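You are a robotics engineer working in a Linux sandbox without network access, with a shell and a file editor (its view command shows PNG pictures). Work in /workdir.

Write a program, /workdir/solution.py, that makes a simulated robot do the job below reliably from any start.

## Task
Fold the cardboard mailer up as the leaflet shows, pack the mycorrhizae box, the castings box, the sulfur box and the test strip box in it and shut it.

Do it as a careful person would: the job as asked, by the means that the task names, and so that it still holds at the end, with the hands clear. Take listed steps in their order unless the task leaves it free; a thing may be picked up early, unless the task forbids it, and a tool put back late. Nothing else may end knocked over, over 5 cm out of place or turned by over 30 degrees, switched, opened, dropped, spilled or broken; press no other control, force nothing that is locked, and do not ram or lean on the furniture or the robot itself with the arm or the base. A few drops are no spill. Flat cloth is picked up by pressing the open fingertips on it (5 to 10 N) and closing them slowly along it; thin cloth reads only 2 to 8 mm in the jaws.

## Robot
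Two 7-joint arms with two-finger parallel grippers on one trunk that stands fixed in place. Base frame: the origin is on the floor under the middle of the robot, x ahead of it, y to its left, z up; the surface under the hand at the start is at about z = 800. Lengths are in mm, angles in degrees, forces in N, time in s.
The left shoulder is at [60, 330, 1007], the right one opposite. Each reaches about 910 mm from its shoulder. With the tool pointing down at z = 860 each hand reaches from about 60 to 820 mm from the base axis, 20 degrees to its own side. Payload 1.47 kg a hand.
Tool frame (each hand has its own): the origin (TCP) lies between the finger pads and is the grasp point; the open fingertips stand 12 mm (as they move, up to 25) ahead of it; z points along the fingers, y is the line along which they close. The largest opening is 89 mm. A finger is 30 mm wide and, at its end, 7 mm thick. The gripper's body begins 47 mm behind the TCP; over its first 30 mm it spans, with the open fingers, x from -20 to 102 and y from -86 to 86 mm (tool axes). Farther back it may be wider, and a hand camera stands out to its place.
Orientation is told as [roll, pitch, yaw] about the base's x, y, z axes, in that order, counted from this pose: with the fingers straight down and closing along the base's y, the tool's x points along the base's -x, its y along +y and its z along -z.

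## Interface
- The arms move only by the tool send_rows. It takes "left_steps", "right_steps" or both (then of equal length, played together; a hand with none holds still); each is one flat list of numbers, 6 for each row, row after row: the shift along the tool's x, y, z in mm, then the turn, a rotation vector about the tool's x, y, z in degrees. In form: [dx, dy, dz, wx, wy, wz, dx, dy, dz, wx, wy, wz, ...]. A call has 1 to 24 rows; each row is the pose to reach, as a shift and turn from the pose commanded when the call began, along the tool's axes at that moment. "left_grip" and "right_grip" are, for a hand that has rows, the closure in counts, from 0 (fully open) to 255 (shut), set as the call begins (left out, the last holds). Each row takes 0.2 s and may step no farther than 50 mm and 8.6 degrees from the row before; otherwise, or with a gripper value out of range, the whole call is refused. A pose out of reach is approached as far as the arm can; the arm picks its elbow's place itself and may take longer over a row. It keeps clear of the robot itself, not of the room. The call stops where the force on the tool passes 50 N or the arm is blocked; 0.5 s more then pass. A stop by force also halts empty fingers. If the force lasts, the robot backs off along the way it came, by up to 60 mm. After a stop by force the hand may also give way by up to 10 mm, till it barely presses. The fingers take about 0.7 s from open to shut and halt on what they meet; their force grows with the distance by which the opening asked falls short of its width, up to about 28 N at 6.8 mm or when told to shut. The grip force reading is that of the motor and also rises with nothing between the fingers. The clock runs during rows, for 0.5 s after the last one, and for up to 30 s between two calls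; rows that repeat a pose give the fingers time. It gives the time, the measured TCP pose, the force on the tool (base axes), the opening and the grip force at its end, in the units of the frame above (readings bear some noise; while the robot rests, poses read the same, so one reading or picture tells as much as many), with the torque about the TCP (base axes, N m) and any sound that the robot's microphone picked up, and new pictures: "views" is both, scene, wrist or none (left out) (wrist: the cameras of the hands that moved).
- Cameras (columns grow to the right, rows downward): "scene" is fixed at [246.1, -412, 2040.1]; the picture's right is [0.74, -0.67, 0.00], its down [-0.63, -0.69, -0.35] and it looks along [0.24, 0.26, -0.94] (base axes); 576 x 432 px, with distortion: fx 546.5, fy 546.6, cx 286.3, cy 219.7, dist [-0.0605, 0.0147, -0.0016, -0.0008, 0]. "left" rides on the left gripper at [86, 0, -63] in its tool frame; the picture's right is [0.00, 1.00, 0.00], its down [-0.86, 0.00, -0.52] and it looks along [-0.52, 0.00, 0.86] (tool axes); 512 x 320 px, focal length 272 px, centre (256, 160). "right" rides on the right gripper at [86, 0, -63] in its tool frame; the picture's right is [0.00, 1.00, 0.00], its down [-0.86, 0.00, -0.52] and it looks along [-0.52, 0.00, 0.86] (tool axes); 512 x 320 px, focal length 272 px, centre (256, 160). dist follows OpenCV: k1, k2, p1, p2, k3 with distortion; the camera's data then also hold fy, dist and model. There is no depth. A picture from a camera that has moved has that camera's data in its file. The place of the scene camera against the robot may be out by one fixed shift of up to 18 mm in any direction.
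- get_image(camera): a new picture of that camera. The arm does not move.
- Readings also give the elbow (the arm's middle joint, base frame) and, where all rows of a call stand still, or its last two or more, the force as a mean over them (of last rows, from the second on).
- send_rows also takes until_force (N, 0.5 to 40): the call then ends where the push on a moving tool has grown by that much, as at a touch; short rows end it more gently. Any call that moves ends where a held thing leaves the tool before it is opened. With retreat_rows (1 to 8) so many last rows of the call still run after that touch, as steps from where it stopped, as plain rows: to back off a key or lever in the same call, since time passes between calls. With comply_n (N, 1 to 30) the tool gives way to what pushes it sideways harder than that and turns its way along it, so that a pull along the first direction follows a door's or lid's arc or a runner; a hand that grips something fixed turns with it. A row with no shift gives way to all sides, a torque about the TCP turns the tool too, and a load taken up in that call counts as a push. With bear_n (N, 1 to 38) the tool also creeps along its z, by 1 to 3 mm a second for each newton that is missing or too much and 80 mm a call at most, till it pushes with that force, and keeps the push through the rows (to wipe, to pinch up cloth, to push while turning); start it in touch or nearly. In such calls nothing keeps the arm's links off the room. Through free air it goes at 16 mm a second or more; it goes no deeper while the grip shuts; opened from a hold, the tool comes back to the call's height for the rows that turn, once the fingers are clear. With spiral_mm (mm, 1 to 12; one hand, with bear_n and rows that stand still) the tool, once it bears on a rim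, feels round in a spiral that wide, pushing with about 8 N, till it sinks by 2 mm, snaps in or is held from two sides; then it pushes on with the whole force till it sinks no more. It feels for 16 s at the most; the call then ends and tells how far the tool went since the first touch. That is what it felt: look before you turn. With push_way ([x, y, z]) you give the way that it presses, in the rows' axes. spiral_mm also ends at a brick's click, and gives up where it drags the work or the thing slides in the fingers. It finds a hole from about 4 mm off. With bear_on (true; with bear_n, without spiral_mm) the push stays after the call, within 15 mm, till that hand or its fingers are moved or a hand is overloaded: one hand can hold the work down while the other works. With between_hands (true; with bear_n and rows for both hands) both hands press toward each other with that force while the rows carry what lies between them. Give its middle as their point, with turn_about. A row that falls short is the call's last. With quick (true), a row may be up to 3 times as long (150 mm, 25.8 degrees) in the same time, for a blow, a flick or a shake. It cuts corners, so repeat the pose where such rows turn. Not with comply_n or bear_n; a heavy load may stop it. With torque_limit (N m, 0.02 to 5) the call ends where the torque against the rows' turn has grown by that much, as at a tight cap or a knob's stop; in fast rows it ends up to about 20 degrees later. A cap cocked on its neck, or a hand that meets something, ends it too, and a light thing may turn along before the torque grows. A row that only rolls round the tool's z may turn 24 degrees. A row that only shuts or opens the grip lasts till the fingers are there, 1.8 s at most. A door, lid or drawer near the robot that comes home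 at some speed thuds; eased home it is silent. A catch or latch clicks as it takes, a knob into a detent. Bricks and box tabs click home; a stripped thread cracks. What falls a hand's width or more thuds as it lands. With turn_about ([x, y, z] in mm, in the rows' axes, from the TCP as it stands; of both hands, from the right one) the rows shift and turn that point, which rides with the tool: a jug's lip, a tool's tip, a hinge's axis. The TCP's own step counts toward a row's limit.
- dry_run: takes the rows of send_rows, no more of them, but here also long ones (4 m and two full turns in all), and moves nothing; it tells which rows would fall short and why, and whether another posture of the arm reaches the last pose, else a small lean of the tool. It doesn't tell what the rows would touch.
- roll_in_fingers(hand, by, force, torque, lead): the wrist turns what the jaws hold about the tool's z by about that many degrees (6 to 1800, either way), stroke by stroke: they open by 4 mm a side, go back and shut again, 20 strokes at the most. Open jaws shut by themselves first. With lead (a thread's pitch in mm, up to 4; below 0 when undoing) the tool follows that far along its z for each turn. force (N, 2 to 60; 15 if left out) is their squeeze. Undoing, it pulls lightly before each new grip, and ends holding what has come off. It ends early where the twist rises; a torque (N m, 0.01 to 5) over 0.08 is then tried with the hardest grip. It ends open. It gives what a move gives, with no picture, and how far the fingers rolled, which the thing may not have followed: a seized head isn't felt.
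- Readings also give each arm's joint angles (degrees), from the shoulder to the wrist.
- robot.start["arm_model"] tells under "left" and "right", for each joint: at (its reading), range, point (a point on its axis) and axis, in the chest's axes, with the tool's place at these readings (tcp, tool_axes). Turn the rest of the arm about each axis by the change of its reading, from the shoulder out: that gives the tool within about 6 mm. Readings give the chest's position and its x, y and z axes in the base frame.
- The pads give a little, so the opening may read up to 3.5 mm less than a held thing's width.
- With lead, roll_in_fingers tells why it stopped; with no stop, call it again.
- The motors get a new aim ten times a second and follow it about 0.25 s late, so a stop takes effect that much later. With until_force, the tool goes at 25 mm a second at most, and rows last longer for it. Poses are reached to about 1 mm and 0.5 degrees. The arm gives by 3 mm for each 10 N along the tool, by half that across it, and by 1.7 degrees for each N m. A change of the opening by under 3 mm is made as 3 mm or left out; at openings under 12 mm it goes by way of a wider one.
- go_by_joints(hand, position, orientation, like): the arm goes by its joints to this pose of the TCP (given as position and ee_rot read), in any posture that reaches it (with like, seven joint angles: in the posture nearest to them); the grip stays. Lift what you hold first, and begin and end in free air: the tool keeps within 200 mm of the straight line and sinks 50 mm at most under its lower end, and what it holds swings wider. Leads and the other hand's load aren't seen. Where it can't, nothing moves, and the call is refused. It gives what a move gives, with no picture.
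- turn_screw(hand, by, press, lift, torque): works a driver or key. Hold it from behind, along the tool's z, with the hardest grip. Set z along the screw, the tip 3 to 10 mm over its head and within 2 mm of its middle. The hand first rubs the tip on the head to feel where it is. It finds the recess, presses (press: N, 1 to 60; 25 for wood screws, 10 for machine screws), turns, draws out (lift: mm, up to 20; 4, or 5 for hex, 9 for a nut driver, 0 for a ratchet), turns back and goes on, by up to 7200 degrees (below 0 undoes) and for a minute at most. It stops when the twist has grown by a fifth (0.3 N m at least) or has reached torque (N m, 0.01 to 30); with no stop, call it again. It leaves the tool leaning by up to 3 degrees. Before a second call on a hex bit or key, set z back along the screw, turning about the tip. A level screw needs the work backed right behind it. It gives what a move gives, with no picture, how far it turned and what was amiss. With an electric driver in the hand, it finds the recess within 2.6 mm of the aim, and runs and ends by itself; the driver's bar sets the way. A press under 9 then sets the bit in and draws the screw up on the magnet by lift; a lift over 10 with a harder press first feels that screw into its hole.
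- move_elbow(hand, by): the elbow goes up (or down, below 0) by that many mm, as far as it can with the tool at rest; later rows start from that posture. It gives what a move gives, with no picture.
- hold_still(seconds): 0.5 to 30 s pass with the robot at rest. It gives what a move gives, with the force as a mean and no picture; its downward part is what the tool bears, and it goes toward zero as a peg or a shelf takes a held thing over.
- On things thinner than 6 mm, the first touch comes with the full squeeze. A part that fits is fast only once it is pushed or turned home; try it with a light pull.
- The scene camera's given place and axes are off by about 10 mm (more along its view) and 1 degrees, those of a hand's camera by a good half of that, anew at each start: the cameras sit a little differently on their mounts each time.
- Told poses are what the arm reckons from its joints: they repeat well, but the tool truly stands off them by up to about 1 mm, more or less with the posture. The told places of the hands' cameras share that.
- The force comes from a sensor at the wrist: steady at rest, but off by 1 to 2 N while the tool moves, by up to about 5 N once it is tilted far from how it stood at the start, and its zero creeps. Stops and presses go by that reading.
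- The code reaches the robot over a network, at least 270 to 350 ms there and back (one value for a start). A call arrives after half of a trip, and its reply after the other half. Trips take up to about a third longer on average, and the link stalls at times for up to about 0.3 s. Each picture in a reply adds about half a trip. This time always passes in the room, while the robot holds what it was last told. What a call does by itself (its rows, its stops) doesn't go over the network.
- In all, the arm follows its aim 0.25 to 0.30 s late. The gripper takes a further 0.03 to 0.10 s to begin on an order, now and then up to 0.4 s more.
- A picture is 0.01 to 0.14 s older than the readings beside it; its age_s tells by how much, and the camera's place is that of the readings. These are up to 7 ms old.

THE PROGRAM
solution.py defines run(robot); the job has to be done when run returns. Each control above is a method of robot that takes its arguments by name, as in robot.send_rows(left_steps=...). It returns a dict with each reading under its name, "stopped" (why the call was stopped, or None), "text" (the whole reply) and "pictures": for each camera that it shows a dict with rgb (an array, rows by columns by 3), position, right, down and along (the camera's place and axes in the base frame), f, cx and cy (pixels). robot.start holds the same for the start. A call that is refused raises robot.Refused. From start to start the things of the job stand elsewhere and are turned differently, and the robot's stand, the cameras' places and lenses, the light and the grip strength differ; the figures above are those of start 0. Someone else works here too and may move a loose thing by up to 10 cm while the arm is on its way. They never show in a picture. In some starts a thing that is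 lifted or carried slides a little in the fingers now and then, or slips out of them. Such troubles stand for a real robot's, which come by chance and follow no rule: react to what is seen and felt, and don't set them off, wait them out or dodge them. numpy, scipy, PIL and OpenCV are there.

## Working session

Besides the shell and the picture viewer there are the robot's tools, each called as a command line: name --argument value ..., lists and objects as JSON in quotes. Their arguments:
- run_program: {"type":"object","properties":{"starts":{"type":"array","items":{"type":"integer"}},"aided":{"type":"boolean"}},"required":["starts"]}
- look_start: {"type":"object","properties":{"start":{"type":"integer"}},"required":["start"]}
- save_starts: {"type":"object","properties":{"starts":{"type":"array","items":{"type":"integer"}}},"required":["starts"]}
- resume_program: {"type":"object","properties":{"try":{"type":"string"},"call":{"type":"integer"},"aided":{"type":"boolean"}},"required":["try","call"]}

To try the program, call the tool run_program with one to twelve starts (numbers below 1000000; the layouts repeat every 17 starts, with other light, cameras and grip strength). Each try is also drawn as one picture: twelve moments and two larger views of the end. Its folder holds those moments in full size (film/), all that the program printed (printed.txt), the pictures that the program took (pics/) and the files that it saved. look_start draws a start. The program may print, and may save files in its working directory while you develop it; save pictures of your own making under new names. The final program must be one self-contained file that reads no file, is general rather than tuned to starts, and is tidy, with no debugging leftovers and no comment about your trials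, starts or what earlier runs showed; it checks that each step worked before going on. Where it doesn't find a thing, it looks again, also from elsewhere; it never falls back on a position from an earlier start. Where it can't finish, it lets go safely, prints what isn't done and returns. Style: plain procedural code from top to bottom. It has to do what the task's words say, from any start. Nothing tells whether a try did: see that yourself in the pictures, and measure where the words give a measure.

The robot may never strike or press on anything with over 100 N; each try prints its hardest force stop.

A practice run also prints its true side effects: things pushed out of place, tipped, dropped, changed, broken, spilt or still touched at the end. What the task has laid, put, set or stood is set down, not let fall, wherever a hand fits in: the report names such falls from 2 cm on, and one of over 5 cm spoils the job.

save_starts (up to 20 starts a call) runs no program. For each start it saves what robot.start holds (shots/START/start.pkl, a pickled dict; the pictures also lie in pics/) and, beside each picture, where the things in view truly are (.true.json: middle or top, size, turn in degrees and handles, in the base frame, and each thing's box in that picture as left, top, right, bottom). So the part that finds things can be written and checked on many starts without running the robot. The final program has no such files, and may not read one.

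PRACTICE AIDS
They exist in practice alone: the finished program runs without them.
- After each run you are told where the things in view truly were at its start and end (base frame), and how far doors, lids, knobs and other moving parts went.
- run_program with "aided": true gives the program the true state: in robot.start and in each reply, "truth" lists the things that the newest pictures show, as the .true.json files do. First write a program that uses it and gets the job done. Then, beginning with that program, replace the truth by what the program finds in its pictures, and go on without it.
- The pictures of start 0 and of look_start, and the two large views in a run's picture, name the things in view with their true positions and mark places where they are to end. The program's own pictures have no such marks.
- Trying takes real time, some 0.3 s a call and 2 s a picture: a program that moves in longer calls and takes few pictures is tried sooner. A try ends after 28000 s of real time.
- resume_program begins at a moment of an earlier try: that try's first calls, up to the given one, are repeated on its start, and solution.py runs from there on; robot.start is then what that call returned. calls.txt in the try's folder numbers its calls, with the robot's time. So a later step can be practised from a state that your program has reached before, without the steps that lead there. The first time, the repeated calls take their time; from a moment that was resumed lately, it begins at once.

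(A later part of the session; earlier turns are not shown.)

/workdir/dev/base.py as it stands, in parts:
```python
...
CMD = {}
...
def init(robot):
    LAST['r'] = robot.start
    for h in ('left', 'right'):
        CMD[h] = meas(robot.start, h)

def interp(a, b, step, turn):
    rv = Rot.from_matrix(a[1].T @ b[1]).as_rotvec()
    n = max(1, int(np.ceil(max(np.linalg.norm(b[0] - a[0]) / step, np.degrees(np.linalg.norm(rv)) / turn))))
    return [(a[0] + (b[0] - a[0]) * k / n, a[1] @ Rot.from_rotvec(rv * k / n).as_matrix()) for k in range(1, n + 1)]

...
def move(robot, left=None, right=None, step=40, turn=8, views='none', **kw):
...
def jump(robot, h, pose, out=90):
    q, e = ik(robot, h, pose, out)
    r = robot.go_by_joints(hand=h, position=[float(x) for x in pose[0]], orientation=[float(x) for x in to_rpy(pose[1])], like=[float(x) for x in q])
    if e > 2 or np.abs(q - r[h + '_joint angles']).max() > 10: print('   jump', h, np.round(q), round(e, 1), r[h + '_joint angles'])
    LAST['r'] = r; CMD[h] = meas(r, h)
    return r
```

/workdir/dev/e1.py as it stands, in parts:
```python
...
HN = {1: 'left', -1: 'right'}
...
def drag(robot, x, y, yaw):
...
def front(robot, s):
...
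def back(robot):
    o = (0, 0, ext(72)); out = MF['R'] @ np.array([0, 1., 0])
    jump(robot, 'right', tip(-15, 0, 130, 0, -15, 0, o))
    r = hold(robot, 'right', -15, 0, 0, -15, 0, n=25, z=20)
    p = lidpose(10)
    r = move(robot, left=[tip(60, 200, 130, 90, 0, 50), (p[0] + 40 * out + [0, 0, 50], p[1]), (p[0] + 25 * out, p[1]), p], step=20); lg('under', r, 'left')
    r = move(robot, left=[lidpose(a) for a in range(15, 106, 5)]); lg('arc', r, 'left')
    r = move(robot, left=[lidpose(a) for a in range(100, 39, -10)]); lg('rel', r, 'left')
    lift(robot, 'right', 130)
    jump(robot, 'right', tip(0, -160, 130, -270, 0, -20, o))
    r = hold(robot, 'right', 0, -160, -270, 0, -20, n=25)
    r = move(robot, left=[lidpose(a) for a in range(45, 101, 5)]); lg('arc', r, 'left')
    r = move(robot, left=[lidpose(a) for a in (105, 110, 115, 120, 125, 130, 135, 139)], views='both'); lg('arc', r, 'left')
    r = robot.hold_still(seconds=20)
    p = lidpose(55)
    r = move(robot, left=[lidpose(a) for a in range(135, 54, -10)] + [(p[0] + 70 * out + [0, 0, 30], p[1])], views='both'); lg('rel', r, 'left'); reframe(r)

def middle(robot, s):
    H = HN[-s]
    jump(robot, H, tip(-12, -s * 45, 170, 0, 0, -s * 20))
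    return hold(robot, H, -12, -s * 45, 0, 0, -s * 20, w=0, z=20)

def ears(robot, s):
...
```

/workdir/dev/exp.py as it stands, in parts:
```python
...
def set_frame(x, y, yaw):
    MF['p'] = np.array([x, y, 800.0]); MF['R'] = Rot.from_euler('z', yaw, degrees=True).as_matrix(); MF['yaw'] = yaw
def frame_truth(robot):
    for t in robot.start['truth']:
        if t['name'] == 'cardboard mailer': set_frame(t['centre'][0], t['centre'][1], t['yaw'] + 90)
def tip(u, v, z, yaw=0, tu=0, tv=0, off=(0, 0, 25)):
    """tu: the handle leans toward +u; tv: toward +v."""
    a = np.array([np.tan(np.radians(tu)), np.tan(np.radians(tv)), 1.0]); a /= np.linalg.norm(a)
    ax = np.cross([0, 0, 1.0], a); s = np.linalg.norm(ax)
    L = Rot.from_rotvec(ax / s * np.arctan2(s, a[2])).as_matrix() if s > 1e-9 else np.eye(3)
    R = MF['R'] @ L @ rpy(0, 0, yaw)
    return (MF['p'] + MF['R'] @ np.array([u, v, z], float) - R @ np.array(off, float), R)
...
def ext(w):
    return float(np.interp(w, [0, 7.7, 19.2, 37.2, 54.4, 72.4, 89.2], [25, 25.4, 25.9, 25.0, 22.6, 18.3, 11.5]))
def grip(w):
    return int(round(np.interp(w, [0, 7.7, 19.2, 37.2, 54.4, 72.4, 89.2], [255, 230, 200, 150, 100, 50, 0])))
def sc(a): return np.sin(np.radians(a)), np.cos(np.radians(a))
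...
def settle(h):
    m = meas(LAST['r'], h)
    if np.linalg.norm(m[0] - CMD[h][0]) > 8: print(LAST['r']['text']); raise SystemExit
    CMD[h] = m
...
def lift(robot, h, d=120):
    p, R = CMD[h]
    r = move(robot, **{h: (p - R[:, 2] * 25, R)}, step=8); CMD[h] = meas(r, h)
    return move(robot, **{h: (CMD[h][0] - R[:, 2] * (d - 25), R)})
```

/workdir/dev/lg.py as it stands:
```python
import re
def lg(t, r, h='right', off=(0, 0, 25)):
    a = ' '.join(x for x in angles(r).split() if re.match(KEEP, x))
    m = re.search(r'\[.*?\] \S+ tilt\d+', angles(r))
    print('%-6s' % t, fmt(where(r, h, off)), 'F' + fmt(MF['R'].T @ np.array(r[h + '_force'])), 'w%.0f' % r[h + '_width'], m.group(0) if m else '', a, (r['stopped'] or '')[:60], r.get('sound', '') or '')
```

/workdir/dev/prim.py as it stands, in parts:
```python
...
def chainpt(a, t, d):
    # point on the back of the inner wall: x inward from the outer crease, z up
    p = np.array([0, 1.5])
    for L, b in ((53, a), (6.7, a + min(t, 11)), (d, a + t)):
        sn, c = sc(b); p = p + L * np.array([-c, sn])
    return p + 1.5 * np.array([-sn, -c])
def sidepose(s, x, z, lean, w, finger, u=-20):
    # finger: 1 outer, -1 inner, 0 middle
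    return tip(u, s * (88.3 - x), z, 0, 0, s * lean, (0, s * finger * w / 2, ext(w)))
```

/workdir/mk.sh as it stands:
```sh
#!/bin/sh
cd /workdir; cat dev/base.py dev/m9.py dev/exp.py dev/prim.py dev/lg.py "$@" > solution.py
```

View /workdir/runs/040_start9/film.png

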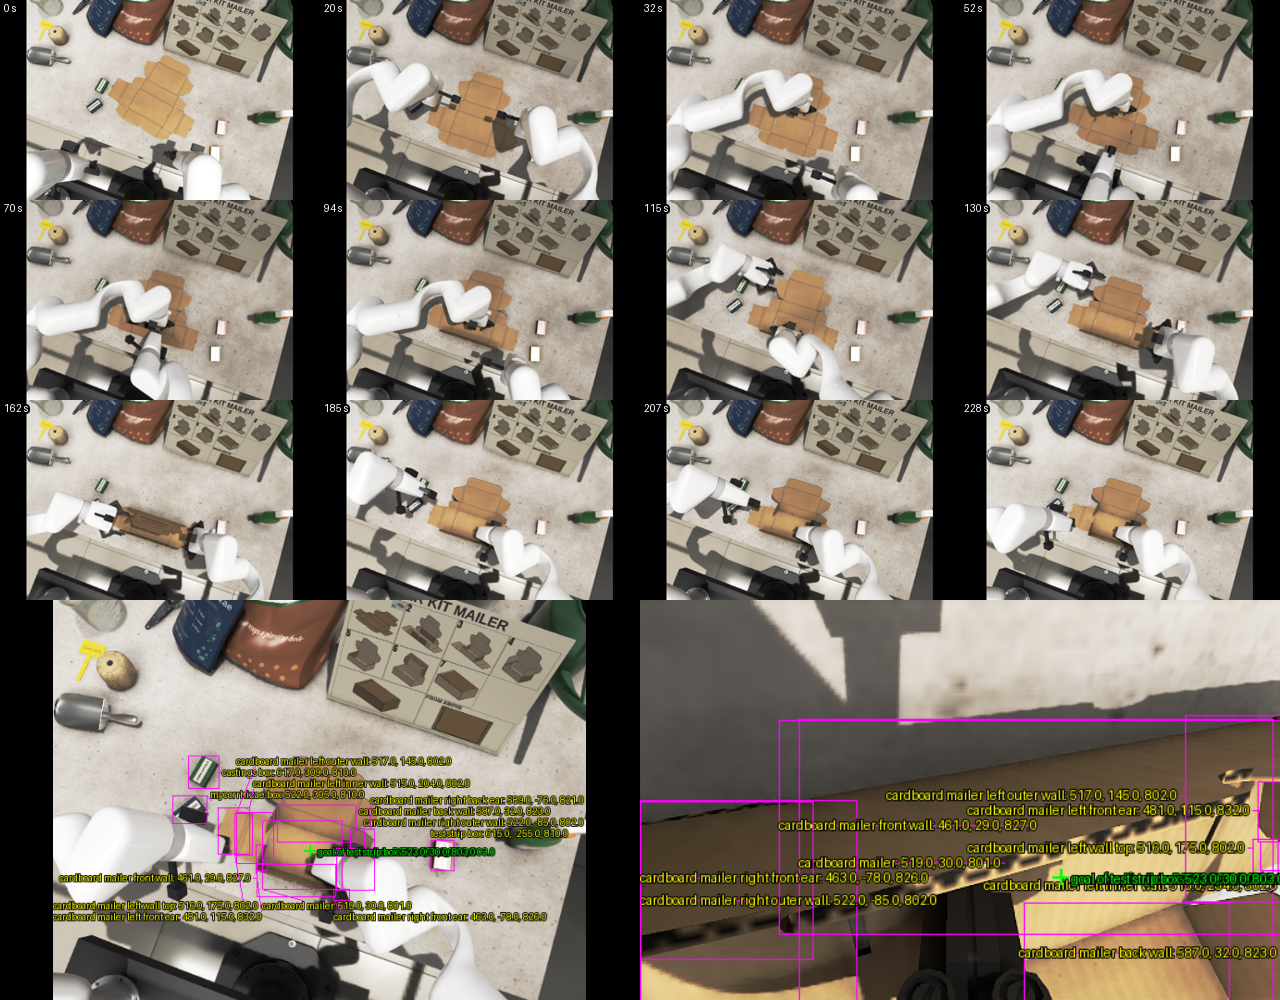

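```bash
cd /workdir; cut -c1-220 runs/028_start9/printed.txt | head -40; sed -n '/^def run/,$p' runs/028_start9/solution.py; grep -n "F=1[0-9][0-9]" runs/017_start13/printed.txt | cut -c1-250 | head; grep -A3 "F=148" runs/017_start13/printed.txt | cut -c1-250
```

```text
start   (-23.5,-27.5,30.9) F(-4.7,-0.3,2.7) w0 @[518, 28, 801] 2 tilt0 B=23.9 F=135.4 lfe=-1.6 rfe=-1.6  
rel     (-92.9,-30.6,23.8) F(-14.4,-7.0,15.3) w0 @[518, 28, 801] 2 tilt0 B=23.9 F=46.2 lfe=-1.4 rfe=-1.4  
wait    (-93.0,-30.3,23.3) F(-13.8,-5.8,14.2) w0 @[519, 28, 801] 1 tilt0 B=23.9 F=45.1 lfe=-1.4 rfe=-1.4  
push    (-24.2,-31.9,26.7) F(-7.9,-2.4,5.0) w0 @[519, 28, 801] 1 tilt0 B=23.9 F=138.3 lfe=-6 rfe=-6  
rel     (-87.7,-30.9,17.5) F(-0.3,0.2,0.0) w0 @[519, 28, 801] 1 tilt0 B=23.9 F=73.9 lfe=-0.9 rfe=-0.9  
push    (-23.3,-31.1,27.7) F(-6.8,-2.1,5.1) w0 @[519, 28, 801] 1 tilt0 B=23.9 F=138 lfe=-5.5 rfe=-5.5  
rel     (-88.3,-31.1,16.9) F(-0.1,0.5,-0.1) w0 @[519, 28, 801] 1 tilt0 B=23.9 F=76.4 lfe=-1 rfe=-1  
push    (-23.3,-31.3,27.4) F(-6.4,-2.2,5.1) w0 @[519, 28, 801] 1 tilt0 B=23.9 F=138 lfe=-5.8 rfe=-5.8  
wait    (-22.6,-31.2,27.2) F(-4.8,-1.7,4.3) w0 @[519, 28, 801] 1 tilt0 B=23.9 F=139.1 lfe=-9.2 rfe=-9.2  
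rel     (-87.7,-30.6,17.6) F(0.0,0.1,0.1) w0 @[519, 28, 801] 1 tilt0 B=23.9 F=82.9 lfe=-0.9 rfe=-0.9  
push    (-18.7,-31.0,22.1) F(-17.3,-7.3,19.7) w0 @[520, 28, 801] 1 tilt0 B=23.9 F=147.1 lfe=-25.6 rfe=-25.6  
rel     (-87.5,-31.0,17.1) F(0.3,0.2,0.2) w0 @[520, 28, 801] 1 tilt0 B=23.9 F=85.3 lfe=-17.5 rfe=-17.5  
   NOTE stopped in row 15 (right hand): the force on the tool passed its limit at 52 N (the readings are from after the stop); the commanded pose is now the measured one [[74.3, 17.1, -35.9, 130.5, -37.3, 14.9, -15.1]]
push    (-15.8,-30.8,18.7) F(-2.5,-0.5,4.4) w0 @[521, 28, 801] 1 tilt0 B=23.9 F=153.5 lfe=-54.4 rfe=-54.4 stopped in row 15 (right hand): the force on the tool passed 
rel     (-87.7,-30.0,18.2) F(0.2,0.1,0.1) w0 @[521, 28, 801] 1 tilt0 B=23.9 F=88.4 lfe=-28.2 rfe=-28.2  
push    (-14.1,-28.7,18.5) F(-20.8,-11.5,36.3) w0 @[523, 29, 801] 2 tilt0 B=23.9 F=152.9 lfe=-52.8 rfe=-52.8  
wait    (-13.0,-28.3,18.3) F(-19.5,-10.6,35.4) w0 @[524, 29, 801] 2 tilt0 B=23.9 F=153 lfe=-53.5 rfe=-53.5  
rel     (-88.7,-29.7,18.4) F(0.2,-0.0,0.0) w0 @[524, 29, 801] 2 tilt0 B=23.9 F=90.2 lfe=-28.2 rfe=-28.2  
wait    (-88.6,-29.6,18.7) F(0.4,0.1,0.1) w0 @[524, 29, 801] 2 tilt0 B=23.9 F=90.2 lfe=-28.2 rfe=-28.2  
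def run(robot):
    init(robot); set_frame(518, 28, 1.5)
    def push(a, rr=40, gap=8.5):
        s, c = sc(a)
        return tip(-52 - rr * c - gap * s, -30, 1.5 + rr * s - gap * c, -90, -np.interp(a, [30, 90, 140], [40, 40, 30]))
    lg('start', robot.start)
    def cyc(top, wait):
        r = move(robot, right=[push(b) for b in range(50, top + 1, 10)]); lg('push', r)
        if wait: r = robot.hold_still(seconds=wait); lg('wait', r)
        r = move(robot, right=[push(b) for b in range(top - 10, 39, -10)]); lg('rel', r)
    r = move(robot, right=[push(b) for b in range(140, 39, -10)]); lg('rel', r)
    r = robot.hold_still(seconds=20); lg('wait', r)
    cyc(150, 0); cyc(150, 0); cyc(150, 30); cyc(170, 0); cyc(190, 0); cyc(190, 10)
    r = robot.hold_still(seconds=20); lg('wait', r)
12:push115 A (-42.1,-28.6,44.3) (-3.4,0.3,1.2) 0.0 @[537, -4, 801] 0 tilt0 F=101
14:push130 A (-32.4,-28.8,40.3) (-2.3,0.9,2.6) 0.0 @[537, -4, 801] 0 tilt0 F=114
16:push145 A (-22.8,-28.8,33.8) (-1.9,0.4,3.1) 0.0 @[537, -4, 801] 0 tilt0 F=129
18:push160 A (-16.8,-28.8,27.9) (-5.1,-1.5,8.8) 0.0 @[537, -4, 801] 0 tilt0 F=140 lfe=-9 rfe=-9
20:push175 A (-13.0,-29.0,22.8) (-11.9,-6.0,18.7) 0.0 @[537, -4, 801] 0 tilt0 F=148 lfe=-29 rfe=-29
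push175 A (-13.0,-29.0,22.8) (-11.9,-6.0,18.7) 0.0 @[537, -4, 801] 0 tilt0 F=148 lfe=-29 rfe=-29
rel A (-52.7,-29.7,44.8) (-0.3,0.3,0.1) 0.0 @[537, -4, 801] 0 tilt0 F=87 lfe=-21 rfe=-21
wait A (-52.6,-29.8,44.9) (-0.7,0.0,0.5) 0.0 @[537, -4, 801] 0 tilt0 F=87 lfe=-21 rfe=-21
```

```bash
cd /workdir; sed -n 18,32p runs/040_start9/calls.txt; cat > dev/t1.py <<'EOF'
KEEP='F=|lfe'
def run(robot):
    init(robot); set_frame(517, 30, 1); s = -1; W = 'right'
    def push(a, rr=40, gap=8.5):
        sn, c = sc(a)
        return tip(-52 - rr * c - gap * sn, s * 30, 1.5 + rr * sn - gap * c, s * 90, -np.interp(a, [30, 90, 140], [40, 40, 30]))
    lg('start', robot.start)
    for wait in (0, 10, 20, 30, 60, 120, 240):
        r = move(robot, right=[push(b) for b in range(60, 151, 10)]); 
        while wait > 0: r = robot.hold_still(seconds=min(30, wait)); wait -= 30
        lg('push', r)
        r = move(robot, right=[push(b) for b in range(140, 59, -10)], views='wrist'); lg('rel', r)
    r = robot.hold_still(seconds=30); lg('wait', r)
    r = move(robot, right=push(60), views='wrist'); lg('rel', r)
EOF
./mk.sh dev/t1.py; head -12 runs/040_start9/printed.txt | cut -c1-200
```

```text
18 51.9 s send_rows
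19 55.1 s send_rows
20 56.8 s send_rows
21 58.1 s send_rows
22 59.3 s send_rows
23 60.5 s send_rows
24 64.2 s send_rows
25 66.1 s send_rows
26 69.5 s send_rows
27 90.4 s hold_still
28 94.3 s send_rows
29 96.2 s send_rows
30 97.7 s send_rows
31 101.4 s go_by_joints
32 104.8 s go_by_joints
up     (65.8,-176.1,118.7) F(0.1,0.1,0.0) w0 [517, 30, 802] 1 tilt0   
hold   (78.0,8.3,5.0) F(-6.3,6.2,26.9) w74 [517, 30, 802] 1 tilt0   
table  (-110.1,-29.7,0.1) F(0.3,-0.8,3.4) w45 [517, 29, 802] 1 tilt0   
arc    (-20.4,-29.8,129.9) F(-2.5,0.4,1.5) w45 [543, 29, 846] 1 tilt60 B=59.3 F=5.3 low=2.1 row=1.9  
off    (-116.6,-29.7,65.5) F(-0.3,0.0,0.0) w45 [523, 29, 824] 1 tilt25 B=24.9 F=1.3 low=1.5 row=1.4  
under  (-90.3,-29.8,14.0) F(-0.4,0.2,0.1) w0 [523, 29, 824] 1 tilt25 B=24.8 F=1.3 low=1.5 row=1.4  
hold   (11.5,-2.0,11.1) F(-3.7,4.4,27.3) w74 [519, 29, 811] 1 tilt10 B=24.2 F=15 low=2.8 row=2.6  
push   (-22.1,-27.8,31.3) F(-4.7,0.1,2.6) w0 [518, 29, 801] 1 tilt0 B=23.8 F=135.5 lfe=-2 low=0.8 rfe=-1.8  
rel    (-99.9,-179.9,129.6) F(-0.1,-0.3,0.3) w0 [518, 28, 801] 1 tilt0 B=23.8 F=80.6 lfe=-1.3 low=0.7 rfe=-1.3  
hold   (-13.6,1.4,4.8) F(-8.5,-7.7,23.0) w74 [518, 28, 801] 1 tilt0 B=23.8 F=80.6 lfe=-1.3 low=0.7 rfe=-1.3  
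under  (171.6,117.3,15.2) F(-0.1,0.2,-0.1) w71 [518, 28, 801] 1 tilt0 B=23.8 F=80.6 lfe=-1.3 low=0.7 rfe=-1.3  
arc    (32.9,94.6,97.8) F(1.8,0.8,0.7) w71 [519, 28, 801] 1 tilt0 B=104.1 F=80.6 LID=4.1 lfe=-1.3 llw=46.5 low=0.7 rfe=-1.3  
```

resume_program --try "040_start9" --call 25 --aided true

```text
start 9: the program ran to its end; ended at 632 s after 33 calls; force stops 0; side effects: kit box is still touched; picture: runs/041_start9/film.png
truly, at the start (base frame, mm): cardboard mailer middle [599.0, 67.0, 801.0], turned -100.0 degrees; mycorrhizae box middle [522.0, 305.0, 810.0], turned -31.0 degrees; cardboard mailer inside top [603.0, 66.0, 803.0], turned -100.0 degrees; castings box middle [617.0, 309.0, 810.0], turned -9.0 degrees; sulfur box middle [499.0, -262.0, 810.0], turned 16.0 degrees; test strip box middle [615.0, -255.0, 810.0], turned 11.0 degrees; cardboard mailer right front ear middle [505.0, -26.0, 801.0], turned to -0.0 degrees (shut 90.0, open 0.0); cardboard mailer right inner wall middle [569.0, -105.0, 801.0], turned to -0.0 degrees (shut 90.0, open 0.0); cardboard mailer right wall top middle [574.0, -76.0, 801.0], turned to -0.0 degrees (shut 90.0, open 0.0); cardboard mailer right outer wall middle [579.0, -47.0, 801.0], turned to -0.0 degrees (shut 90.0, open 0.0); cardboard mailer front wall middle [522.0, 80.0, 801.0], turned to 0.0 degrees (shut 90.0, open 0.0); cardboard mailer right back ear middle [656.0, -52.0, 801.0], turned to 0.0 degrees (shut 90.0, open 0.0); cardboard mailer back wall middle [676.0, 53.0, 801.0], turned to -0.0 degrees (shut 90.0, open 0.0); cardboard mailer left front ear middle [542.0, 185.0, 801.0], turned to -0.0 degrees (shut 90.0, open 0.0); cardboard mailer right lid wing middle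 [735.0, -55.0, 801.0], turned to 0.0 degrees (shut 90.0, open 0.0); cardboard mailer lid middle [751.0, 40.0, 801.0], turned to -0.0 degrees (shut 90.0, open 0.0)
truly, at the end (base frame, mm): cardboard mailer middle [520.0, 26.0, 801.0], turned -89.0 degrees; mycorrhizae box middle [522.0, 305.0, 810.0], turned -31.0 degrees; cardboard mailer inside top [524.0, 26.0, 803.0], turned -89.0 degrees; castings box middle [617.0, 309.0, 810.0], turned -9.0 degrees; sulfur box middle [499.0, -262.0, 810.0], turned 16.0 degrees; test strip box middle [615.0, -255.0, 810.0], turned 11.0 degrees; cardboard mailer front wall middle [464.0, 25.0, 827.0], turned to 80.5 degrees (shut 90.0, open 0.0); cardboard mailer back wall middle [596.0, 28.0, 812.0], turned to 23.7 degrees (shut 90.0, open 0.0); cardboard mailer right front ear middle [466.0, -82.0, 826.0], turned to -1.4 degrees (shut 90.0, open 0.0); cardboard mailer left outer wall middle [517.0, 141.0, 802.0], turned to 0.7 degrees (shut 90.0, open 0.0); cardboard mailer right outer wall middle [522.0, -89.0, 802.0], turned to 0.4 degrees (shut 90.0, open 0.0); cardboard mailer left back ear middle [592.0, 135.0, 812.0], turned to 0.1 degrees (shut 90.0, open 0.0); cardboard mailer right back ear middle [597.0, -80.0, 812.0], turned to 0.0 degrees (shut 90.0, open 0.0); cardboard mailer left front ear middle [461.0, 132.0, 826.0], turned to -1.4 degrees (shut 90.0, open 0.0); cardboard mailer lid middle [666.0, 29.0, 843.0], turned to 0.1 degrees (shut 90.0, open 0.0); cardboard mailer left wall top middle [517.0, 171.0, 802.0], turned to -0.0 degrees (shut 90.0, open 0.0)
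truly, parts that move: cardboard mailer right front ear turns from 90 (shut) to 0 (open) degrees: -0 at the start, -2.4 to -0 on the way, -1.4 at the end; cardboard mailer right inner wall turns from 90 (shut) to 0 (open) degrees: -0 at the start, -0 to -0 on the way, 0 at the end; cardboard mailer right wall top turns from 90 (shut) to 0 (open) degrees: -0 at the start, -0 to -0 on the way, -0 at the end; cardboard mailer right outer wall turns from 90 (shut) to 0 (open) degrees: -0 at the start, -0 to 2.7 on the way, 0.4 at the end; cardboard mailer front wall turns from 90 (shut) to 0 (open) degrees: 0 at the start, 0 to 135.6 on the way, 80.5 at the end; cardboard mailer right back ear turns from 90 (shut) to 0 (open) degrees: 0 at the start, 0 to 0.1 on the way, 0 at the end; cardboard mailer back wall turns from 90 (shut) to 0 (open) degrees: -0 at the start, -0 to 59.3 on the way, 23.7 at the end; cardboard mailer left front ear turns from 90 (shut) to 0 (open) degrees: -0 at the start, -2.4 to -0 on the way, -1.4 at the end
start  (-90.9,-30.3,13.1) F(-1.9,-1.2,-4.4) w0 [519, 29, 811] 1 tilt10 F=15  
push   (-22.4,-27.1,32.1) F(-4.9,-0.4,1.0) w0 [518, 28, 801] 1 tilt0 F=134.7 lfe=-1.4  
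rel    (-79.0,-29.8,32.9) F(0.1,0.2,0.0) w0 [518, 28, 801] 1 tilt0 F=68.7 lfe=-1.4  
push   (-21.8,-29.0,31.5) F(-3.6,0.2,2.7) w0 [518, 28, 801] 1 tilt0 F=135.6 lfe=-2.4  
rel    (-79.0,-29.9,33.2) F(-0.2,0.3,-0.1) w0 [518, 28, 801] 1 tilt0 F=80.5 lfe=-1.3  
push   (-21.8,-29.2,31.2) F(-3.0,-0.6,2.9) w0 [518, 28, 801] 1 tilt0 F=135.4 lfe=-2.1  
rel    (-79.4,-29.5,33.6) F(0.0,0.2,0.0) w0 [518, 28, 801] 1 tilt0 F=80.5 lfe=-1.3  
push   (-22.0,-29.3,31.4) F(-2.6,-0.1,2.6) w0 [519, 28, 801] 1 tilt0 F=135.1 lfe=-1.6  
rel    (-79.6,-29.0,32.9) F(0.2,-0.1,0.2) w0 [519, 28, 801] 1 tilt0 F=80.5 lfe=-1.4  
push   (-21.8,-29.5,31.1) F(-1.8,-0.9,2.7) w0 [519, 28, 801] 1 tilt0 F=135.2 lfe=-1.7  
rel    (-79.2,-29.0,33.0) F(0.1,-0.1,-0.4) w0 [519, 27, 801] 1 tilt0 F=80.5 lfe=-1.4  
push   (-21.3,-29.8,30.8) F(-2.4,-1.2,2.0) w0 [520, 27, 801] 1 tilt0 F=135.1 lfe=-1.7  
rel    (-79.0,-29.5,33.3) F(0.3,0.1,-0.5) w0 [520, 27, 801] 1 tilt0 F=80.5 lfe=-1.4  
push   (-21.1,-29.9,31.0) F(-1.4,-1.0,2.4) w0 [520, 26, 801] 1 tilt0 F=134.9 lfe=-1.5  
rel    (-79.0,-29.0,33.2) F(0.6,-0.4,0.0) w0 [520, 26, 801] 1 tilt0 F=80.5 lfe=-1.4  
wait   (-78.9,-29.7,33.1) F(0.4,-0.3,-0.3) w0 [520, 26, 801] 1 tilt0 F=80.5 lfe=-1.4  
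rel    (-78.9,-29.7,33.1) F(0.4,-0.4,-0.3) w0 [520, 26, 801] 1 tilt0 F=80.5 lfe=-1.4
```

```bash
cd /workdir; python3 - <<'EOF'
s=open('dev/e1.py').read()
s=s.replace("(p[0] + 25 * out, p[1]), p], step=20); lg('under', r, 'left')","(p[0] + 25 * out, p[1]), p], step=20, left_grip=255); lg('under', r, 'left')")
s=s.replace("seconds=20","seconds=10")
a=s.index('def run')
s=s[:a]+'''def side(robot, s):
    W, H = HN[s], HN[-s]
    w = 45; oa = (0, s * w / 2, ext(w)); U = -26
    def at(v, z, lean=6): return tip(U, s * v, z, 0, 0, s * lean, oa)
    move(robot, **{W: [at(203.5, 110), at(203.5, 8)], W + '_grip': grip(w)}); settle(W)
    r = move(robot, **{W: at(203.5, -1.0)}, step=3); lg('table', r, W, oa)
    def arc(a):
        sn, c = sc(a); return at(144.5 + 46 * c, -1 + 46 * sn, np.interp(a, [20, 70], [6, 30]))
    r = move(robot, **{W: arc(0)}, step=3)
    r = move(robot, **{W: [arc(a) for a in range(5, 61, 5)]}); lg('arc', r, W, oa)
    r = move(robot, **{W: sidepose(s, *chainpt(5, 65, 32), 35, w, 1, U)}, step=4); lg('deep', r, W, oa)
    for A in ((10, 20, 30, 40, 50, 60), (70, 80, 90, 95)):
        r = move(robot, **{W: [sidepose(s, *chainpt(a, 65, 32), 35, w, 1, np.interp(a, [5, 50], [U, -10])) for a in A]}); lg('sweep', r, W, oa)
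    robot.hold_still(seconds=5)
    r = move(robot, **{W: [sidepose(s, *chainpt(a, 55, 32), 35, w, 1, -10) for a in (80, 65)] + [sidepose(s, -50, 110, 35, w, 1, -10), sidepose(s, -105, 115, 38, 40, -1, -10)]}, views='both'); lg('rel', r, W, oa)

def run(robot):
    global KEEP
    init(robot); frame_truth(robot)
    drag(robot, 515, 25, 0); front(robot, -1); back(robot)
    KEEP = 'B=|F=|lfe|lbe|llw'
    lift(robot, 'right', 150)
    middle(robot, 1); ears(robot, 1)
    KEEP = 'B=|F=|rfe|rbe|rlw'
    lift(robot, 'right', 150); jump(robot, 'right', tip(0, -230, 170))
    middle(robot, -1); ears(robot, -1)
    KEEP = 'B=|F=|row|rwt|riw|rfe|rbe'
    side(robot, -1)
'''
open('dev/e1.py','w').write(s)
EOF
./mk.sh dev/e1.py
```

```text
(no output)
```

run_program --starts '[9]' --aided true

```text
start 9: the program ran to its end; ended at 286 s after 100 calls; force stops 0; side effects: kit box is still touched; kit box left front ear is still touched; picture: runs/042_start9/film.png
truly, at the start (base frame, mm): cardboard mailer middle [599.0, 67.0, 801.0], turned -100.0 degrees; mycorrhizae box middle [522.0, 305.0, 810.0], turned -31.0 degrees; cardboard mailer inside top [603.0, 66.0, 803.0], turned -100.0 degrees; castings box middle [617.0, 309.0, 810.0], turned -9.0 degrees; sulfur box middle [499.0, -262.0, 810.0], turned 16.0 degrees; test strip box middle [615.0, -255.0, 810.0], turned 11.0 degrees; cardboard mailer right front ear middle [505.0, -26.0, 801.0], turned to -0.0 degrees (shut 90.0, open 0.0); cardboard mailer right inner wall middle [569.0, -105.0, 801.0], turned to -0.0 degrees (shut 90.0, open 0.0); cardboard mailer right wall top middle [574.0, -76.0, 801.0], turned to -0.0 degrees (shut 90.0, open 0.0); cardboard mailer right outer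 wall middle [579.0, -47.0, 801.0], turned to -0.0 degrees (shut 90.0, open 0.0); cardboard mailer front wall middle [522.0, 80.0, 801.0], turned to 0.0 degrees (shut 90.0, open 0.0); cardboard mailer right back ear middle [656.0, -52.0, 801.0], turned to 0.0 degrees (shut 90.0, open 0.0); cardboard mailer back wall middle [676.0, 53.0, 801.0], turned to -0.0 degrees (shut 90.0, open 0.0); cardboard mailer left front ear middle [542.0, 185.0, 801.0], turned to -0.0 degrees (shut 90.0, open 0.0); cardboard mailer right lid wing middle [735.0, -55.0, 801.0], turned to 0.0 degrees (shut 90.0, open 0.0); cardboard mailer lid middle [751.0, 40.0, 801.0], turned to -0.0 degrees (shut 90.0, open 0.0)
truly, at the end (base frame, mm): cardboard mailer middle [517.0, 29.0, 801.0], turned -87.0 degrees; mycorrhizae box middle [522.0, 305.0, 810.0], turned -31.0 degrees; cardboard mailer inside top [521.0, 30.0, 803.0], turned -87.0 degrees; castings box middle [617.0, 309.0, 810.0], turned -9.0 degrees; sulfur box middle [499.0, -262.0, 810.0], turned 16.0 degrees; test strip box middle [615.0, -255.0, 810.0], turned 11.0 degrees; cardboard mailer left front ear middle [479.0, 114.0, 830.0], turned to 86.0 degrees (shut 90.0, open 0.0); cardboard mailer left back ear middle [550.0, 118.0, 832.0], turned to 84.5 degrees (shut 90.0, open 0.0); cardboard mailer left outer wall middle [511.0, 144.0, 802.0], turned to 0.0 degrees (shut 90.0, open 0.0); cardboard mailer front wall middle [461.0, 26.0, 827.0], turned to 80.4 degrees (shut 90.0, open 0.0); cardboard mailer back wall middle [576.0, 33.0, 827.0], turned to 73.8 degrees (shut 90.0, open 0.0); cardboard mailer left wall top middle [509.0, 174.0, 802.0], turned to 0.0 degrees (shut 90.0, open 0.0); cardboard mailer right inner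 wall middle [524.0, -100.0, 873.0], turned to 33.6 degrees (shut 90.0, open 0.0); cardboard mailer left lid wing middle [588.0, 129.0, 902.0], turned to 10.3 degrees (shut 90.0, open 0.0); cardboard mailer lid middle [596.0, 34.0, 901.0], turned to 1.1 degrees (shut 90.0, open 0.0); cardboard mailer left inner wall middle [508.0, 203.0, 802.0], turned to 0.0 degrees (shut 90.0, open 0.0)
truly, parts that move: cardboard mailer right front ear turns from 90 (shut) to 0 (open) degrees: -0 at the start, -1.2 to 149.5 on the way, 89.4 at the end; cardboard mailer right inner wall turns from 90 (shut) to 0 (open) degrees: -0 at the start, -0 to 62.6 on the way, 33.6 at the end; cardboard mailer right wall top turns from 90 (shut) to 0 (open) degrees: -0 at the start, -0.3 to 11.5 on the way, 11.3 at the end; cardboard mailer right outer wall turns from 90 (shut) to 0 (open) degrees: -0 at the start, -0.1 to 89.5 on the way, 89.5 at the end; cardboard mailer front wall turns from 90 (shut) to 0 (open) degrees: 0 at the start, 0 to 134.9 on the way, 80.4 at the end; cardboard mailer right back ear turns from 90 (shut) to 0 (open) degrees: 0 at the start, -6.7 to 144.9 on the way, 89.3 at the end; cardboard mailer back wall turns from 90 (shut) to 0 (open) degrees: -0 at the start, -0 to 104.2 on the way, 73.8 at the end; cardboard mailer left front ear turns from 90 (shut) to 0 (open) degrees: -0 at the start, -1.2 to 151.4 on the way, 86 at the end
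1) w0 [518, 30, 801] 2 tilt0 B=74.6 F=79.9 lfe=-1.2  
ear    (-54.4,120.4,14.4) F(-1.5,0.3,-0.8) w0 [518, 30, 801] 2 tilt0 B=74.6 F=85 lfe=25.2  
ear    (-35.6,113.6,14.7) F(-0.4,0.8,0.0) w0 [518, 30, 801] 2 tilt0 B=74.6 F=85.2 lbe=84.5 lfe=56.9  
ear    (-23.6,100.7,15.0) F(-0.2,1.1,-0.2) w0 [518, 30, 801] 2 tilt0 B=74.6 F=83.4 lbe=84.5 lfe=84.5  
ear    (-24.0,65.3,14.7) F(0.5,0.9,-0.4) w0 [518, 30, 801] 2 tilt0 B=74.6 F=75.2 lbe=84.5 lfe=151.4  
rel    (-35.3,153.4,105.5) F(-0.3,-0.4,0.1) w0 [518, 30, 801] 2 tilt0 B=74.6 F=73.7 lfe=88.6  
hold   (-8.4,44.1,2.8) F(-4.7,8.9,22.7) w0 [516, 30, 801] 3 tilt0 B=74.6 F=82.9 rfe=-1.2  
ear0   (84.3,-120.0,15.0) F(0.1,-0.1,-0.3) w0 [516, 30, 801] 3 tilt0 B=74.6 F=82.9 rbe=-0.8  
ear    (54.7,-119.8,15.1) F(1.5,0.2,-0.7) w0 [517, 30, 801] 3 tilt0 B=83.7 F=82.9 rbe=24.3  
ear    (36.1,-112.6,15.3) F(0.9,-0.4,-0.2) w0 [517, 30, 801] 3 tilt0 B=85.1 F=82.9 rbe=53.3  
ear    (24.5,-99.8,15.1) F(-0.1,-0.6,-0.1) w0 [517, 30, 801] 3 tilt0 B=83.7 F=82.8 rbe=77.3 rfe=-1.2  
ear    (25.6,-64.9,15.2) F(-0.6,-0.6,-0.1) w0 [517, 30, 801] 3 tilt0 B=74.7 F=82.6 rbe=144.9 rfe=-1.2  
rel    (36.2,-152.6,104.9) F(0.0,0.3,-0.3) w0 [517, 30, 801] 3 tilt0 B=73.8 F=82.6 rbe=83.3  
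ear0   (-81.9,-119.3,14.5) F(-0.0,-0.1,0.0) w0 [517, 30, 801] 3 tilt0 B=73.8 F=82.5 rfe=-1.2  
ear    (-52.0,-119.3,14.3) F(-1.2,-0.6,-1.0) w0 [517, 30, 801] 3 tilt0 B=73.8 F=84.4 rbe=83.3 rfe=26.7  
ear    (-33.7,-113.0,14.7) F(-0.5,-0.8,-0.1) w0 [517, 30, 801] 3 tilt0 B=73.8 F=84.5 rbe=83.3 rfe=56.2  
ear    (-22.2,-99.9,14.5) F(-0.3,-1.1,-0.2) w0 [517, 30, 801] 3 tilt0 B=73.8 F=83 rbe=83.3 rfe=83.1  
ear    (-22.0,-64.7,15.2) F(0.8,-0.3,-0.2) w0 [517, 30, 801] 3 tilt0 B=73.8 F=82.4 rbe=83.3 rfe=149.5  
rel    (-34.6,-152.0,105.3) F(-0.1,0.6,-0.4) w0 [517, 30, 801] 3 tilt0 B=73.8 F=82 rfe=87.1  
table  (-25.7,-202.8,0.1) F(0.9,0.2,2.1) w45 [517, 29, 801] 3 tilt0 B=73.8 F=81.7 rfe=87.1  
arc    (-26.4,-171.0,43.4) F(-4.1,-7.1,10.5) w46 [517, 30, 801] 3 tilt0 B=73.8 F=81.4 rfe=87.1 riw=62.6 rwt=1.2  
deep   (-25.9,-160.1,39.0) F(0.5,-1.4,0.2) w45 [517, 29, 801] 3 tilt0 B=73.8 F=81.3 rfe=87.1 riw=53.8 row=6.7 rwt=8.7  
sweep  (-10.5,-100.7,81.3) F(-0.6,-1.3,0.7) w45 [517, 29, 801] 3 tilt0 B=73.8 F=81.2 rfe=87.1 riw=60.7 row=53.8 rwt=11.5  
sweep  (-10.1,-52.5,74.4) F(-0.7,-0.2,1.8) w45 [517, 29, 801] 3 tilt0 B=73.8 F=81.2 rbe=89.3 rfe=89.3 riw=62 row=89.4 rwt=11.3  
rel    (-11.3,-226.7,89.5) F(0.0,0.5,-0.3) w45 [517, 29, 801] 3 tilt0 B=73.8 F=80.4 riw=33.6
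```

```bash
cd /workdir; d=$(ls -d runs/* | tail -1); cut -c1-170 $d/printed.txt | sed -n '10,32p'
```

```text
hold   (-13.8,1.8,5.1) F(-9.2,-4.9,22.8) w74 [518, 28, 801] 2 tilt0 B=23 F=79.9 lfe=-1.2 rfe=-1.2  
under  (170.3,117.2,14.1) F(0.0,0.2,0.1) w0 [519, 28, 801] 2 tilt0 B=23 F=79.9 lfe=-1.2 rfe=-1.2  
arc    (33.0,93.9,97.3) F(2.7,0.1,0.6) w0 [519, 28, 801] 2 tilt0 B=104.2 F=79.9 LID=5 lfe=-1.2 llw=12.6 rfe=-1.2  
rel    (149.8,93.5,47.1) F(-0.0,-0.1,-0.3) w0 [519, 28, 801] 2 tilt0 B=47.8 F=79.9 LID=1 lfe=-1.2 llw=1.4 rfe=-1.2  
hold   (2.0,-160.2,6.1) F(-6.4,-5.7,24.1) w74 [519, 29, 802] 2 tilt0 B=47.8 LID=1 llw=1.4 rfe=-1.2  
arc    (41.5,94.0,97.7) F(1.6,-0.4,-0.4) w0 [518, 29, 807] 2 tilt3 llw=7.8 rfe=-1.2 row=1.3 rwt=0.7  
arc    (-27.2,94.0,66.5) F(3.1,0.4,1.9) w0 [517, 29, 802] 2 tilt0 lbe=-2.8 lfe=-1.2 llw=22.7 rbe=-2.9 rfe=-1.2  
rel    (127.7,162.7,97.9) F(-0.1,0.0,0.0) w0 [518, 29, 802] 2 tilt0 lbe=-0.9 llw=10.3 rbe=-0.9 rfe=-1.2  
hold   (-10.6,-43.8,2.5) F(-6.9,-9.4,22.9) w0 [518, 29, 801] 2 tilt0 B=81.3 F=79.9 llw=10.3  
ear0   (83.4,120.7,14.6) F(0.0,0.1,0.1) w0 [518, 29, 801] 2 tilt0 B=81.3 F=79.9 lbe=-0.9 llw=10.3  
ear    (53.0,120.6,14.6) F(1.3,0.2,-0.6) w0 [518, 29, 801] 2 tilt0 B=84.3 F=79.9 lbe=25.9 llw=10.3  
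ear    (35.1,113.1,15.3) F(0.9,0.3,-0.1) w0 [518, 29, 801] 2 tilt0 B=85.3 F=79.9 lbe=55.6 llw=10.3  
ear    (22.2,100.4,14.7) F(0.5,0.8,-0.4) w0 [518, 29, 801] 2 tilt0 B=84 F=79.9 lbe=79.8 lfe=-1.2 llw=10.3  
ear    (22.8,65.0,14.4) F(-0.3,0.7,0.2) w0 [518, 30, 801] 2 tilt0 B=76.3 F=79.9 lbe=145 lfe=-1.2 llw=10.3  
rel    (35.3,153.4,104.9) F(0.0,0.0,-0.2) w0 [518, 30, 801] 2 tilt0 B=74.6 F=79.9 lbe=84.5 llw=10.3  
ear0   (-83.2,120.4,14.2) F(0.1,-0.4,-0.1) w0 [518, 30, 801] 2 tilt0 B=74.6 F=79.9 lfe=-1.2  
ear    (-54.4,120.4,14.4) F(-1.5,0.3,-0.8) w0 [518, 30, 801] 2 tilt0 B=74.6 F=85 lfe=25.2  
ear    (-35.6,113.6,14.7) F(-0.4,0.8,0.0) w0 [518, 30, 801] 2 tilt0 B=74.6 F=85.2 lbe=84.5 lfe=56.9  
ear    (-23.6,100.7,15.0) F(-0.2,1.1,-0.2) w0 [518, 30, 801] 2 tilt0 B=74.6 F=83.4 lbe=84.5 lfe=84.5  
ear    (-24.0,65.3,14.7) F(0.5,0.9,-0.4) w0 [518, 30, 801] 2 tilt0 B=74.6 F=75.2 lbe=84.5 lfe=151.4  
rel    (-35.3,153.4,105.5) F(-0.3,-0.4,0.1) w0 [518, 30, 801] 2 tilt0 B=74.6 F=73.7 lfe=88.6  
hold   (-8.4,44.1,2.8) F(-4.7,8.9,22.7) w0 [516, 30, 801] 3 tilt0 B=74.6 F=82.9 rfe=-1.2  
ear0   (84.3,-120.0,15.0) F(0.1,-0.1,-0.3) w0 [516, 30, 801] 3 tilt0 B=74.6 F=82.9 rbe=-0.8  
```

```bash
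cd /workdir; ls runs/042_start9/pics | tail -8; tail -25 runs/042_start9/calls.txt; tail -4 runs/042_start9/printed.txt | cut -c1-200; cat dev/mont.py
```

```text
113_right.json
113_right.png
113_scene.json
113_scene.png
123_right.json
123_right.png
123_scene.json
123_scene.png
76 220.4 s send_rows
77 221.9 s go_by_joints
78 224.3 s send_rows
79 226.6 s send_rows
80 228.4 s send_rows
81 231.0 s send_rows
82 233.6 s send_rows
83 239.7 s hold_still
84 242.9 s send_rows
85 246.6 s send_rows
86 248.8 s send_rows
87 250.6 s send_rows
88 252.5 s send_rows
89 254.7 s send_rows
90 260.8 s hold_still
91 264.1 s send_rows
92 266.4 s send_rows
93 267.9 s send_rows
94 269.7 s send_rows
95 272.9 s send_rows
96 274.1 s send_rows
97 276.1 s send_rows
98 277.8 s send_rows
99 283.6 s hold_still
100 285.8 s send_rows
deep   (-25.9,-160.1,39.0) F(0.5,-1.4,0.2) w45 [517, 29, 801] 3 tilt0 B=73.8 F=81.3 rfe=87.1 riw=53.8 row=6.7 rwt=8.7  
sweep  (-10.5,-100.7,81.3) F(-0.6,-1.3,0.7) w45 [517, 29, 801] 3 tilt0 B=73.8 F=81.2 rfe=87.1 riw=60.7 row=53.8 rwt=11.5  
sweep  (-10.1,-52.5,74.4) F(-0.7,-0.2,1.8) w45 [517, 29, 801] 3 tilt0 B=73.8 F=81.2 rbe=89.3 rfe=89.3 riw=62 row=89.4 rwt=11.3  
rel    (-11.3,-226.7,89.5) F(0.0,0.5,-0.3) w45 [517, 29, 801] 3 tilt0 B=73.8 F=80.4 riw=33.6  
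import sys
from PIL import Image, ImageDraw
def mont(files, out, cols=3, scale=1.0, rot=None):
    ims=[]
    for f in files:
        im=Image.open(f).convert('RGB')
        if rot and 'scene' not in f and '/film/' not in f: im=im.rotate(rot,expand=True)
        im=im.resize((int(im.width*scale),int(im.height*scale)),Image.LANCZOS)
        ImageDraw.Draw(im).text((4,4),f.split('/')[-1],fill=(255,255,0))
        ims.append(im)
    w=max(i.width for i in ims); h=max(i.height for i in ims)
    W=Image.new('RGB',(w*cols,h*((len(ims)+cols-1)//cols)))
    for i,im in enumerate(ims): W.paste(im,(w*(i%cols),h*(i//cols)))
    W.save(out)
if __name__=='__main__':
    mont(sys.argv[5:],sys.argv[1],int(sys.argv[2]),float(sys.argv[3]),int(sys.argv[4]))
```

View /workdir/runs/042_start9/film.png

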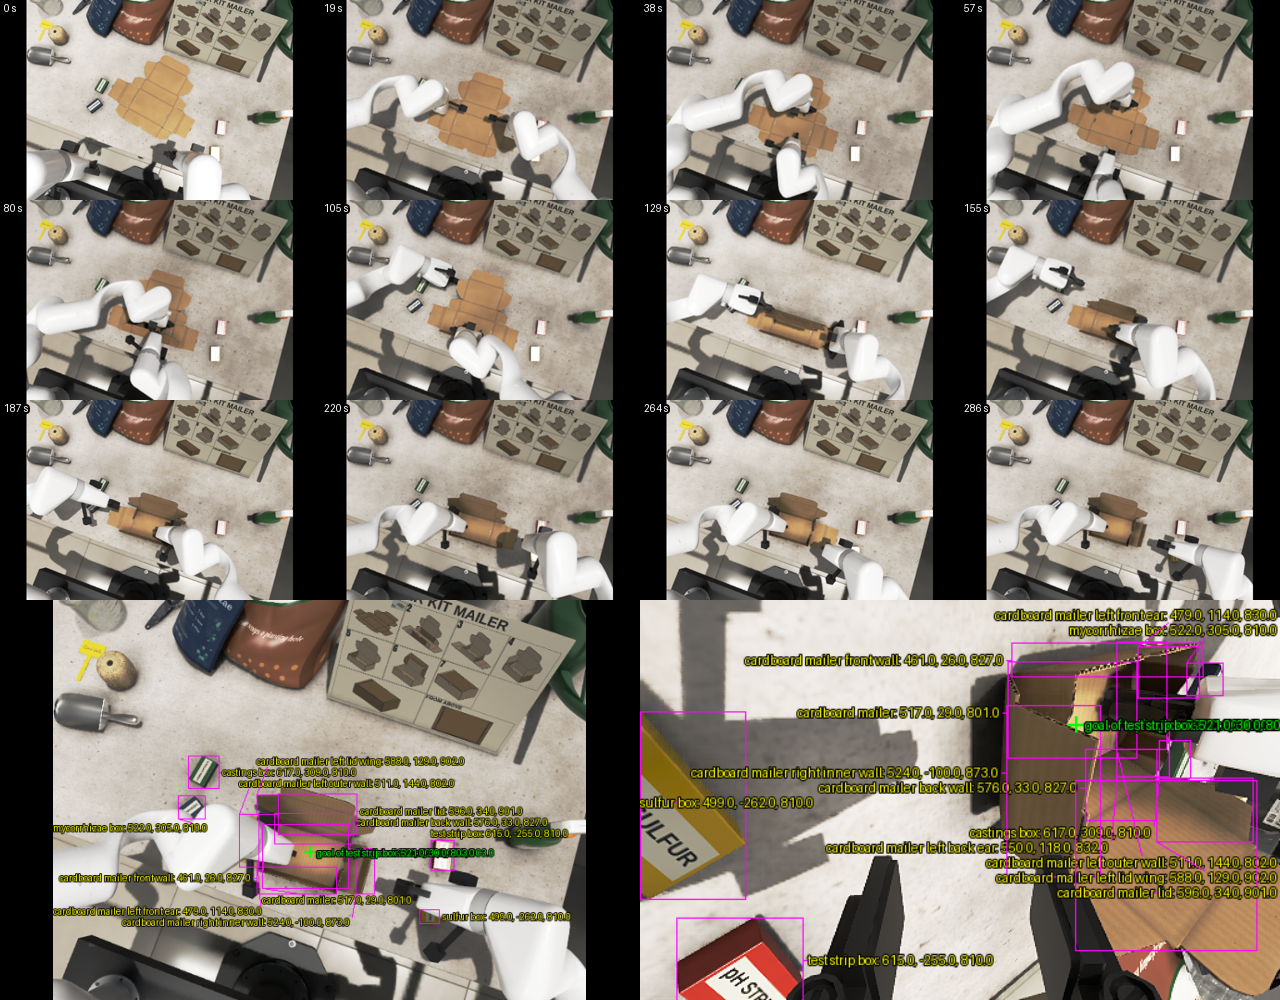

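```bash
cd /workdir; cat > dev/e2.py <<'EOF'
KEEP = 'B=|F=|row|rwt|riw|rfe|rbe'
HN = {1: 'left', -1: 'right'}
def pinch(robot, s):
    global KEEP
    K = KEEP; KEEP = 'B=|F=|lfe|lbe'; H = HN[s]
    def P(v, z, w=0): return tip(1.5, s * v, z, 0, -10, 0, (0, 0, ext(w)))
    r = move(robot, **{H: [P(88, 110, 45), P(88, 80, 45)], H + '_grip': grip(45)})
    r = move(robot, **{H: P(88, 10, 45)}, step=15); lg('over', r, H)
    r = move(robot, **{H: [P(85, 10)] * 3, H + '_grip': grip(14)}); lg('narrow', r, H)
    r = move(robot, **{H: [P(85, 21)] * 2}); lg('raise', r, H)
    r = move(robot, **{H: [P(85, 21)] * 3, H + '_grip': 255}); lg('shut', r, H)
    for z in (15, 10, 5, 2):
        r = move(robot, **{H: [P(85, z)]}, step=3); lg('down', r, H)
    KEEP = K
def roll(robot, s):
    W, H = HN[s], HN[-s]
    w = 17; oi = (0, -s * w / 2, ext(w)); L = 35; U = -12
    r = move(robot, **{W: [sidepose(s, -66 * sc(a)[1], 1.5 + 66 * sc(a)[0], L, w, -1, U) for a in range(45, 95, 5)], W + '_grip': grip(w)}, step=8); lg('sweep2', r, W, oi)
    for x, z, l in ((12.5, 61, L), (14, 56, L), (13, 52, L), (8, 52, L), (7, 48, 30), (8, 43, 20), (10, 36, 8), (11.5, 20, 0)):
        r = move(robot, **{W: sidepose(s, x, z, l, w, -1, U)}, step=3, turn=5, views='both' if z in (20, 52, 43) else 'none'); lg('roll', r, W, oi)
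        if r['stopped'] and 'held' not in r['stopped']: return
    for w in (10, 0):
        r = move(robot, **{W: [sidepose(s, 3.3, 20, 0, 10, 0, U)] * 3, W + '_grip': grip(w)}); lg('close', r, W)
    r = move(robot, **{W: [CMD[W]] * 3, W + '_grip': grip(30)}); lg('open', r, W)
    r = move(robot, **{W: sidepose(s, 3, 120, 0, 30, 0, U)}, views='both'); lg('up', r, W)
def run(robot):
    init(robot); set_frame(517, 29.5, 2.7); lift(robot, 'left', 120); pinch(robot, 1); roll(robot, -1)
EOF
./mk.sh dev/e2.py
```

```text
(no output)
```

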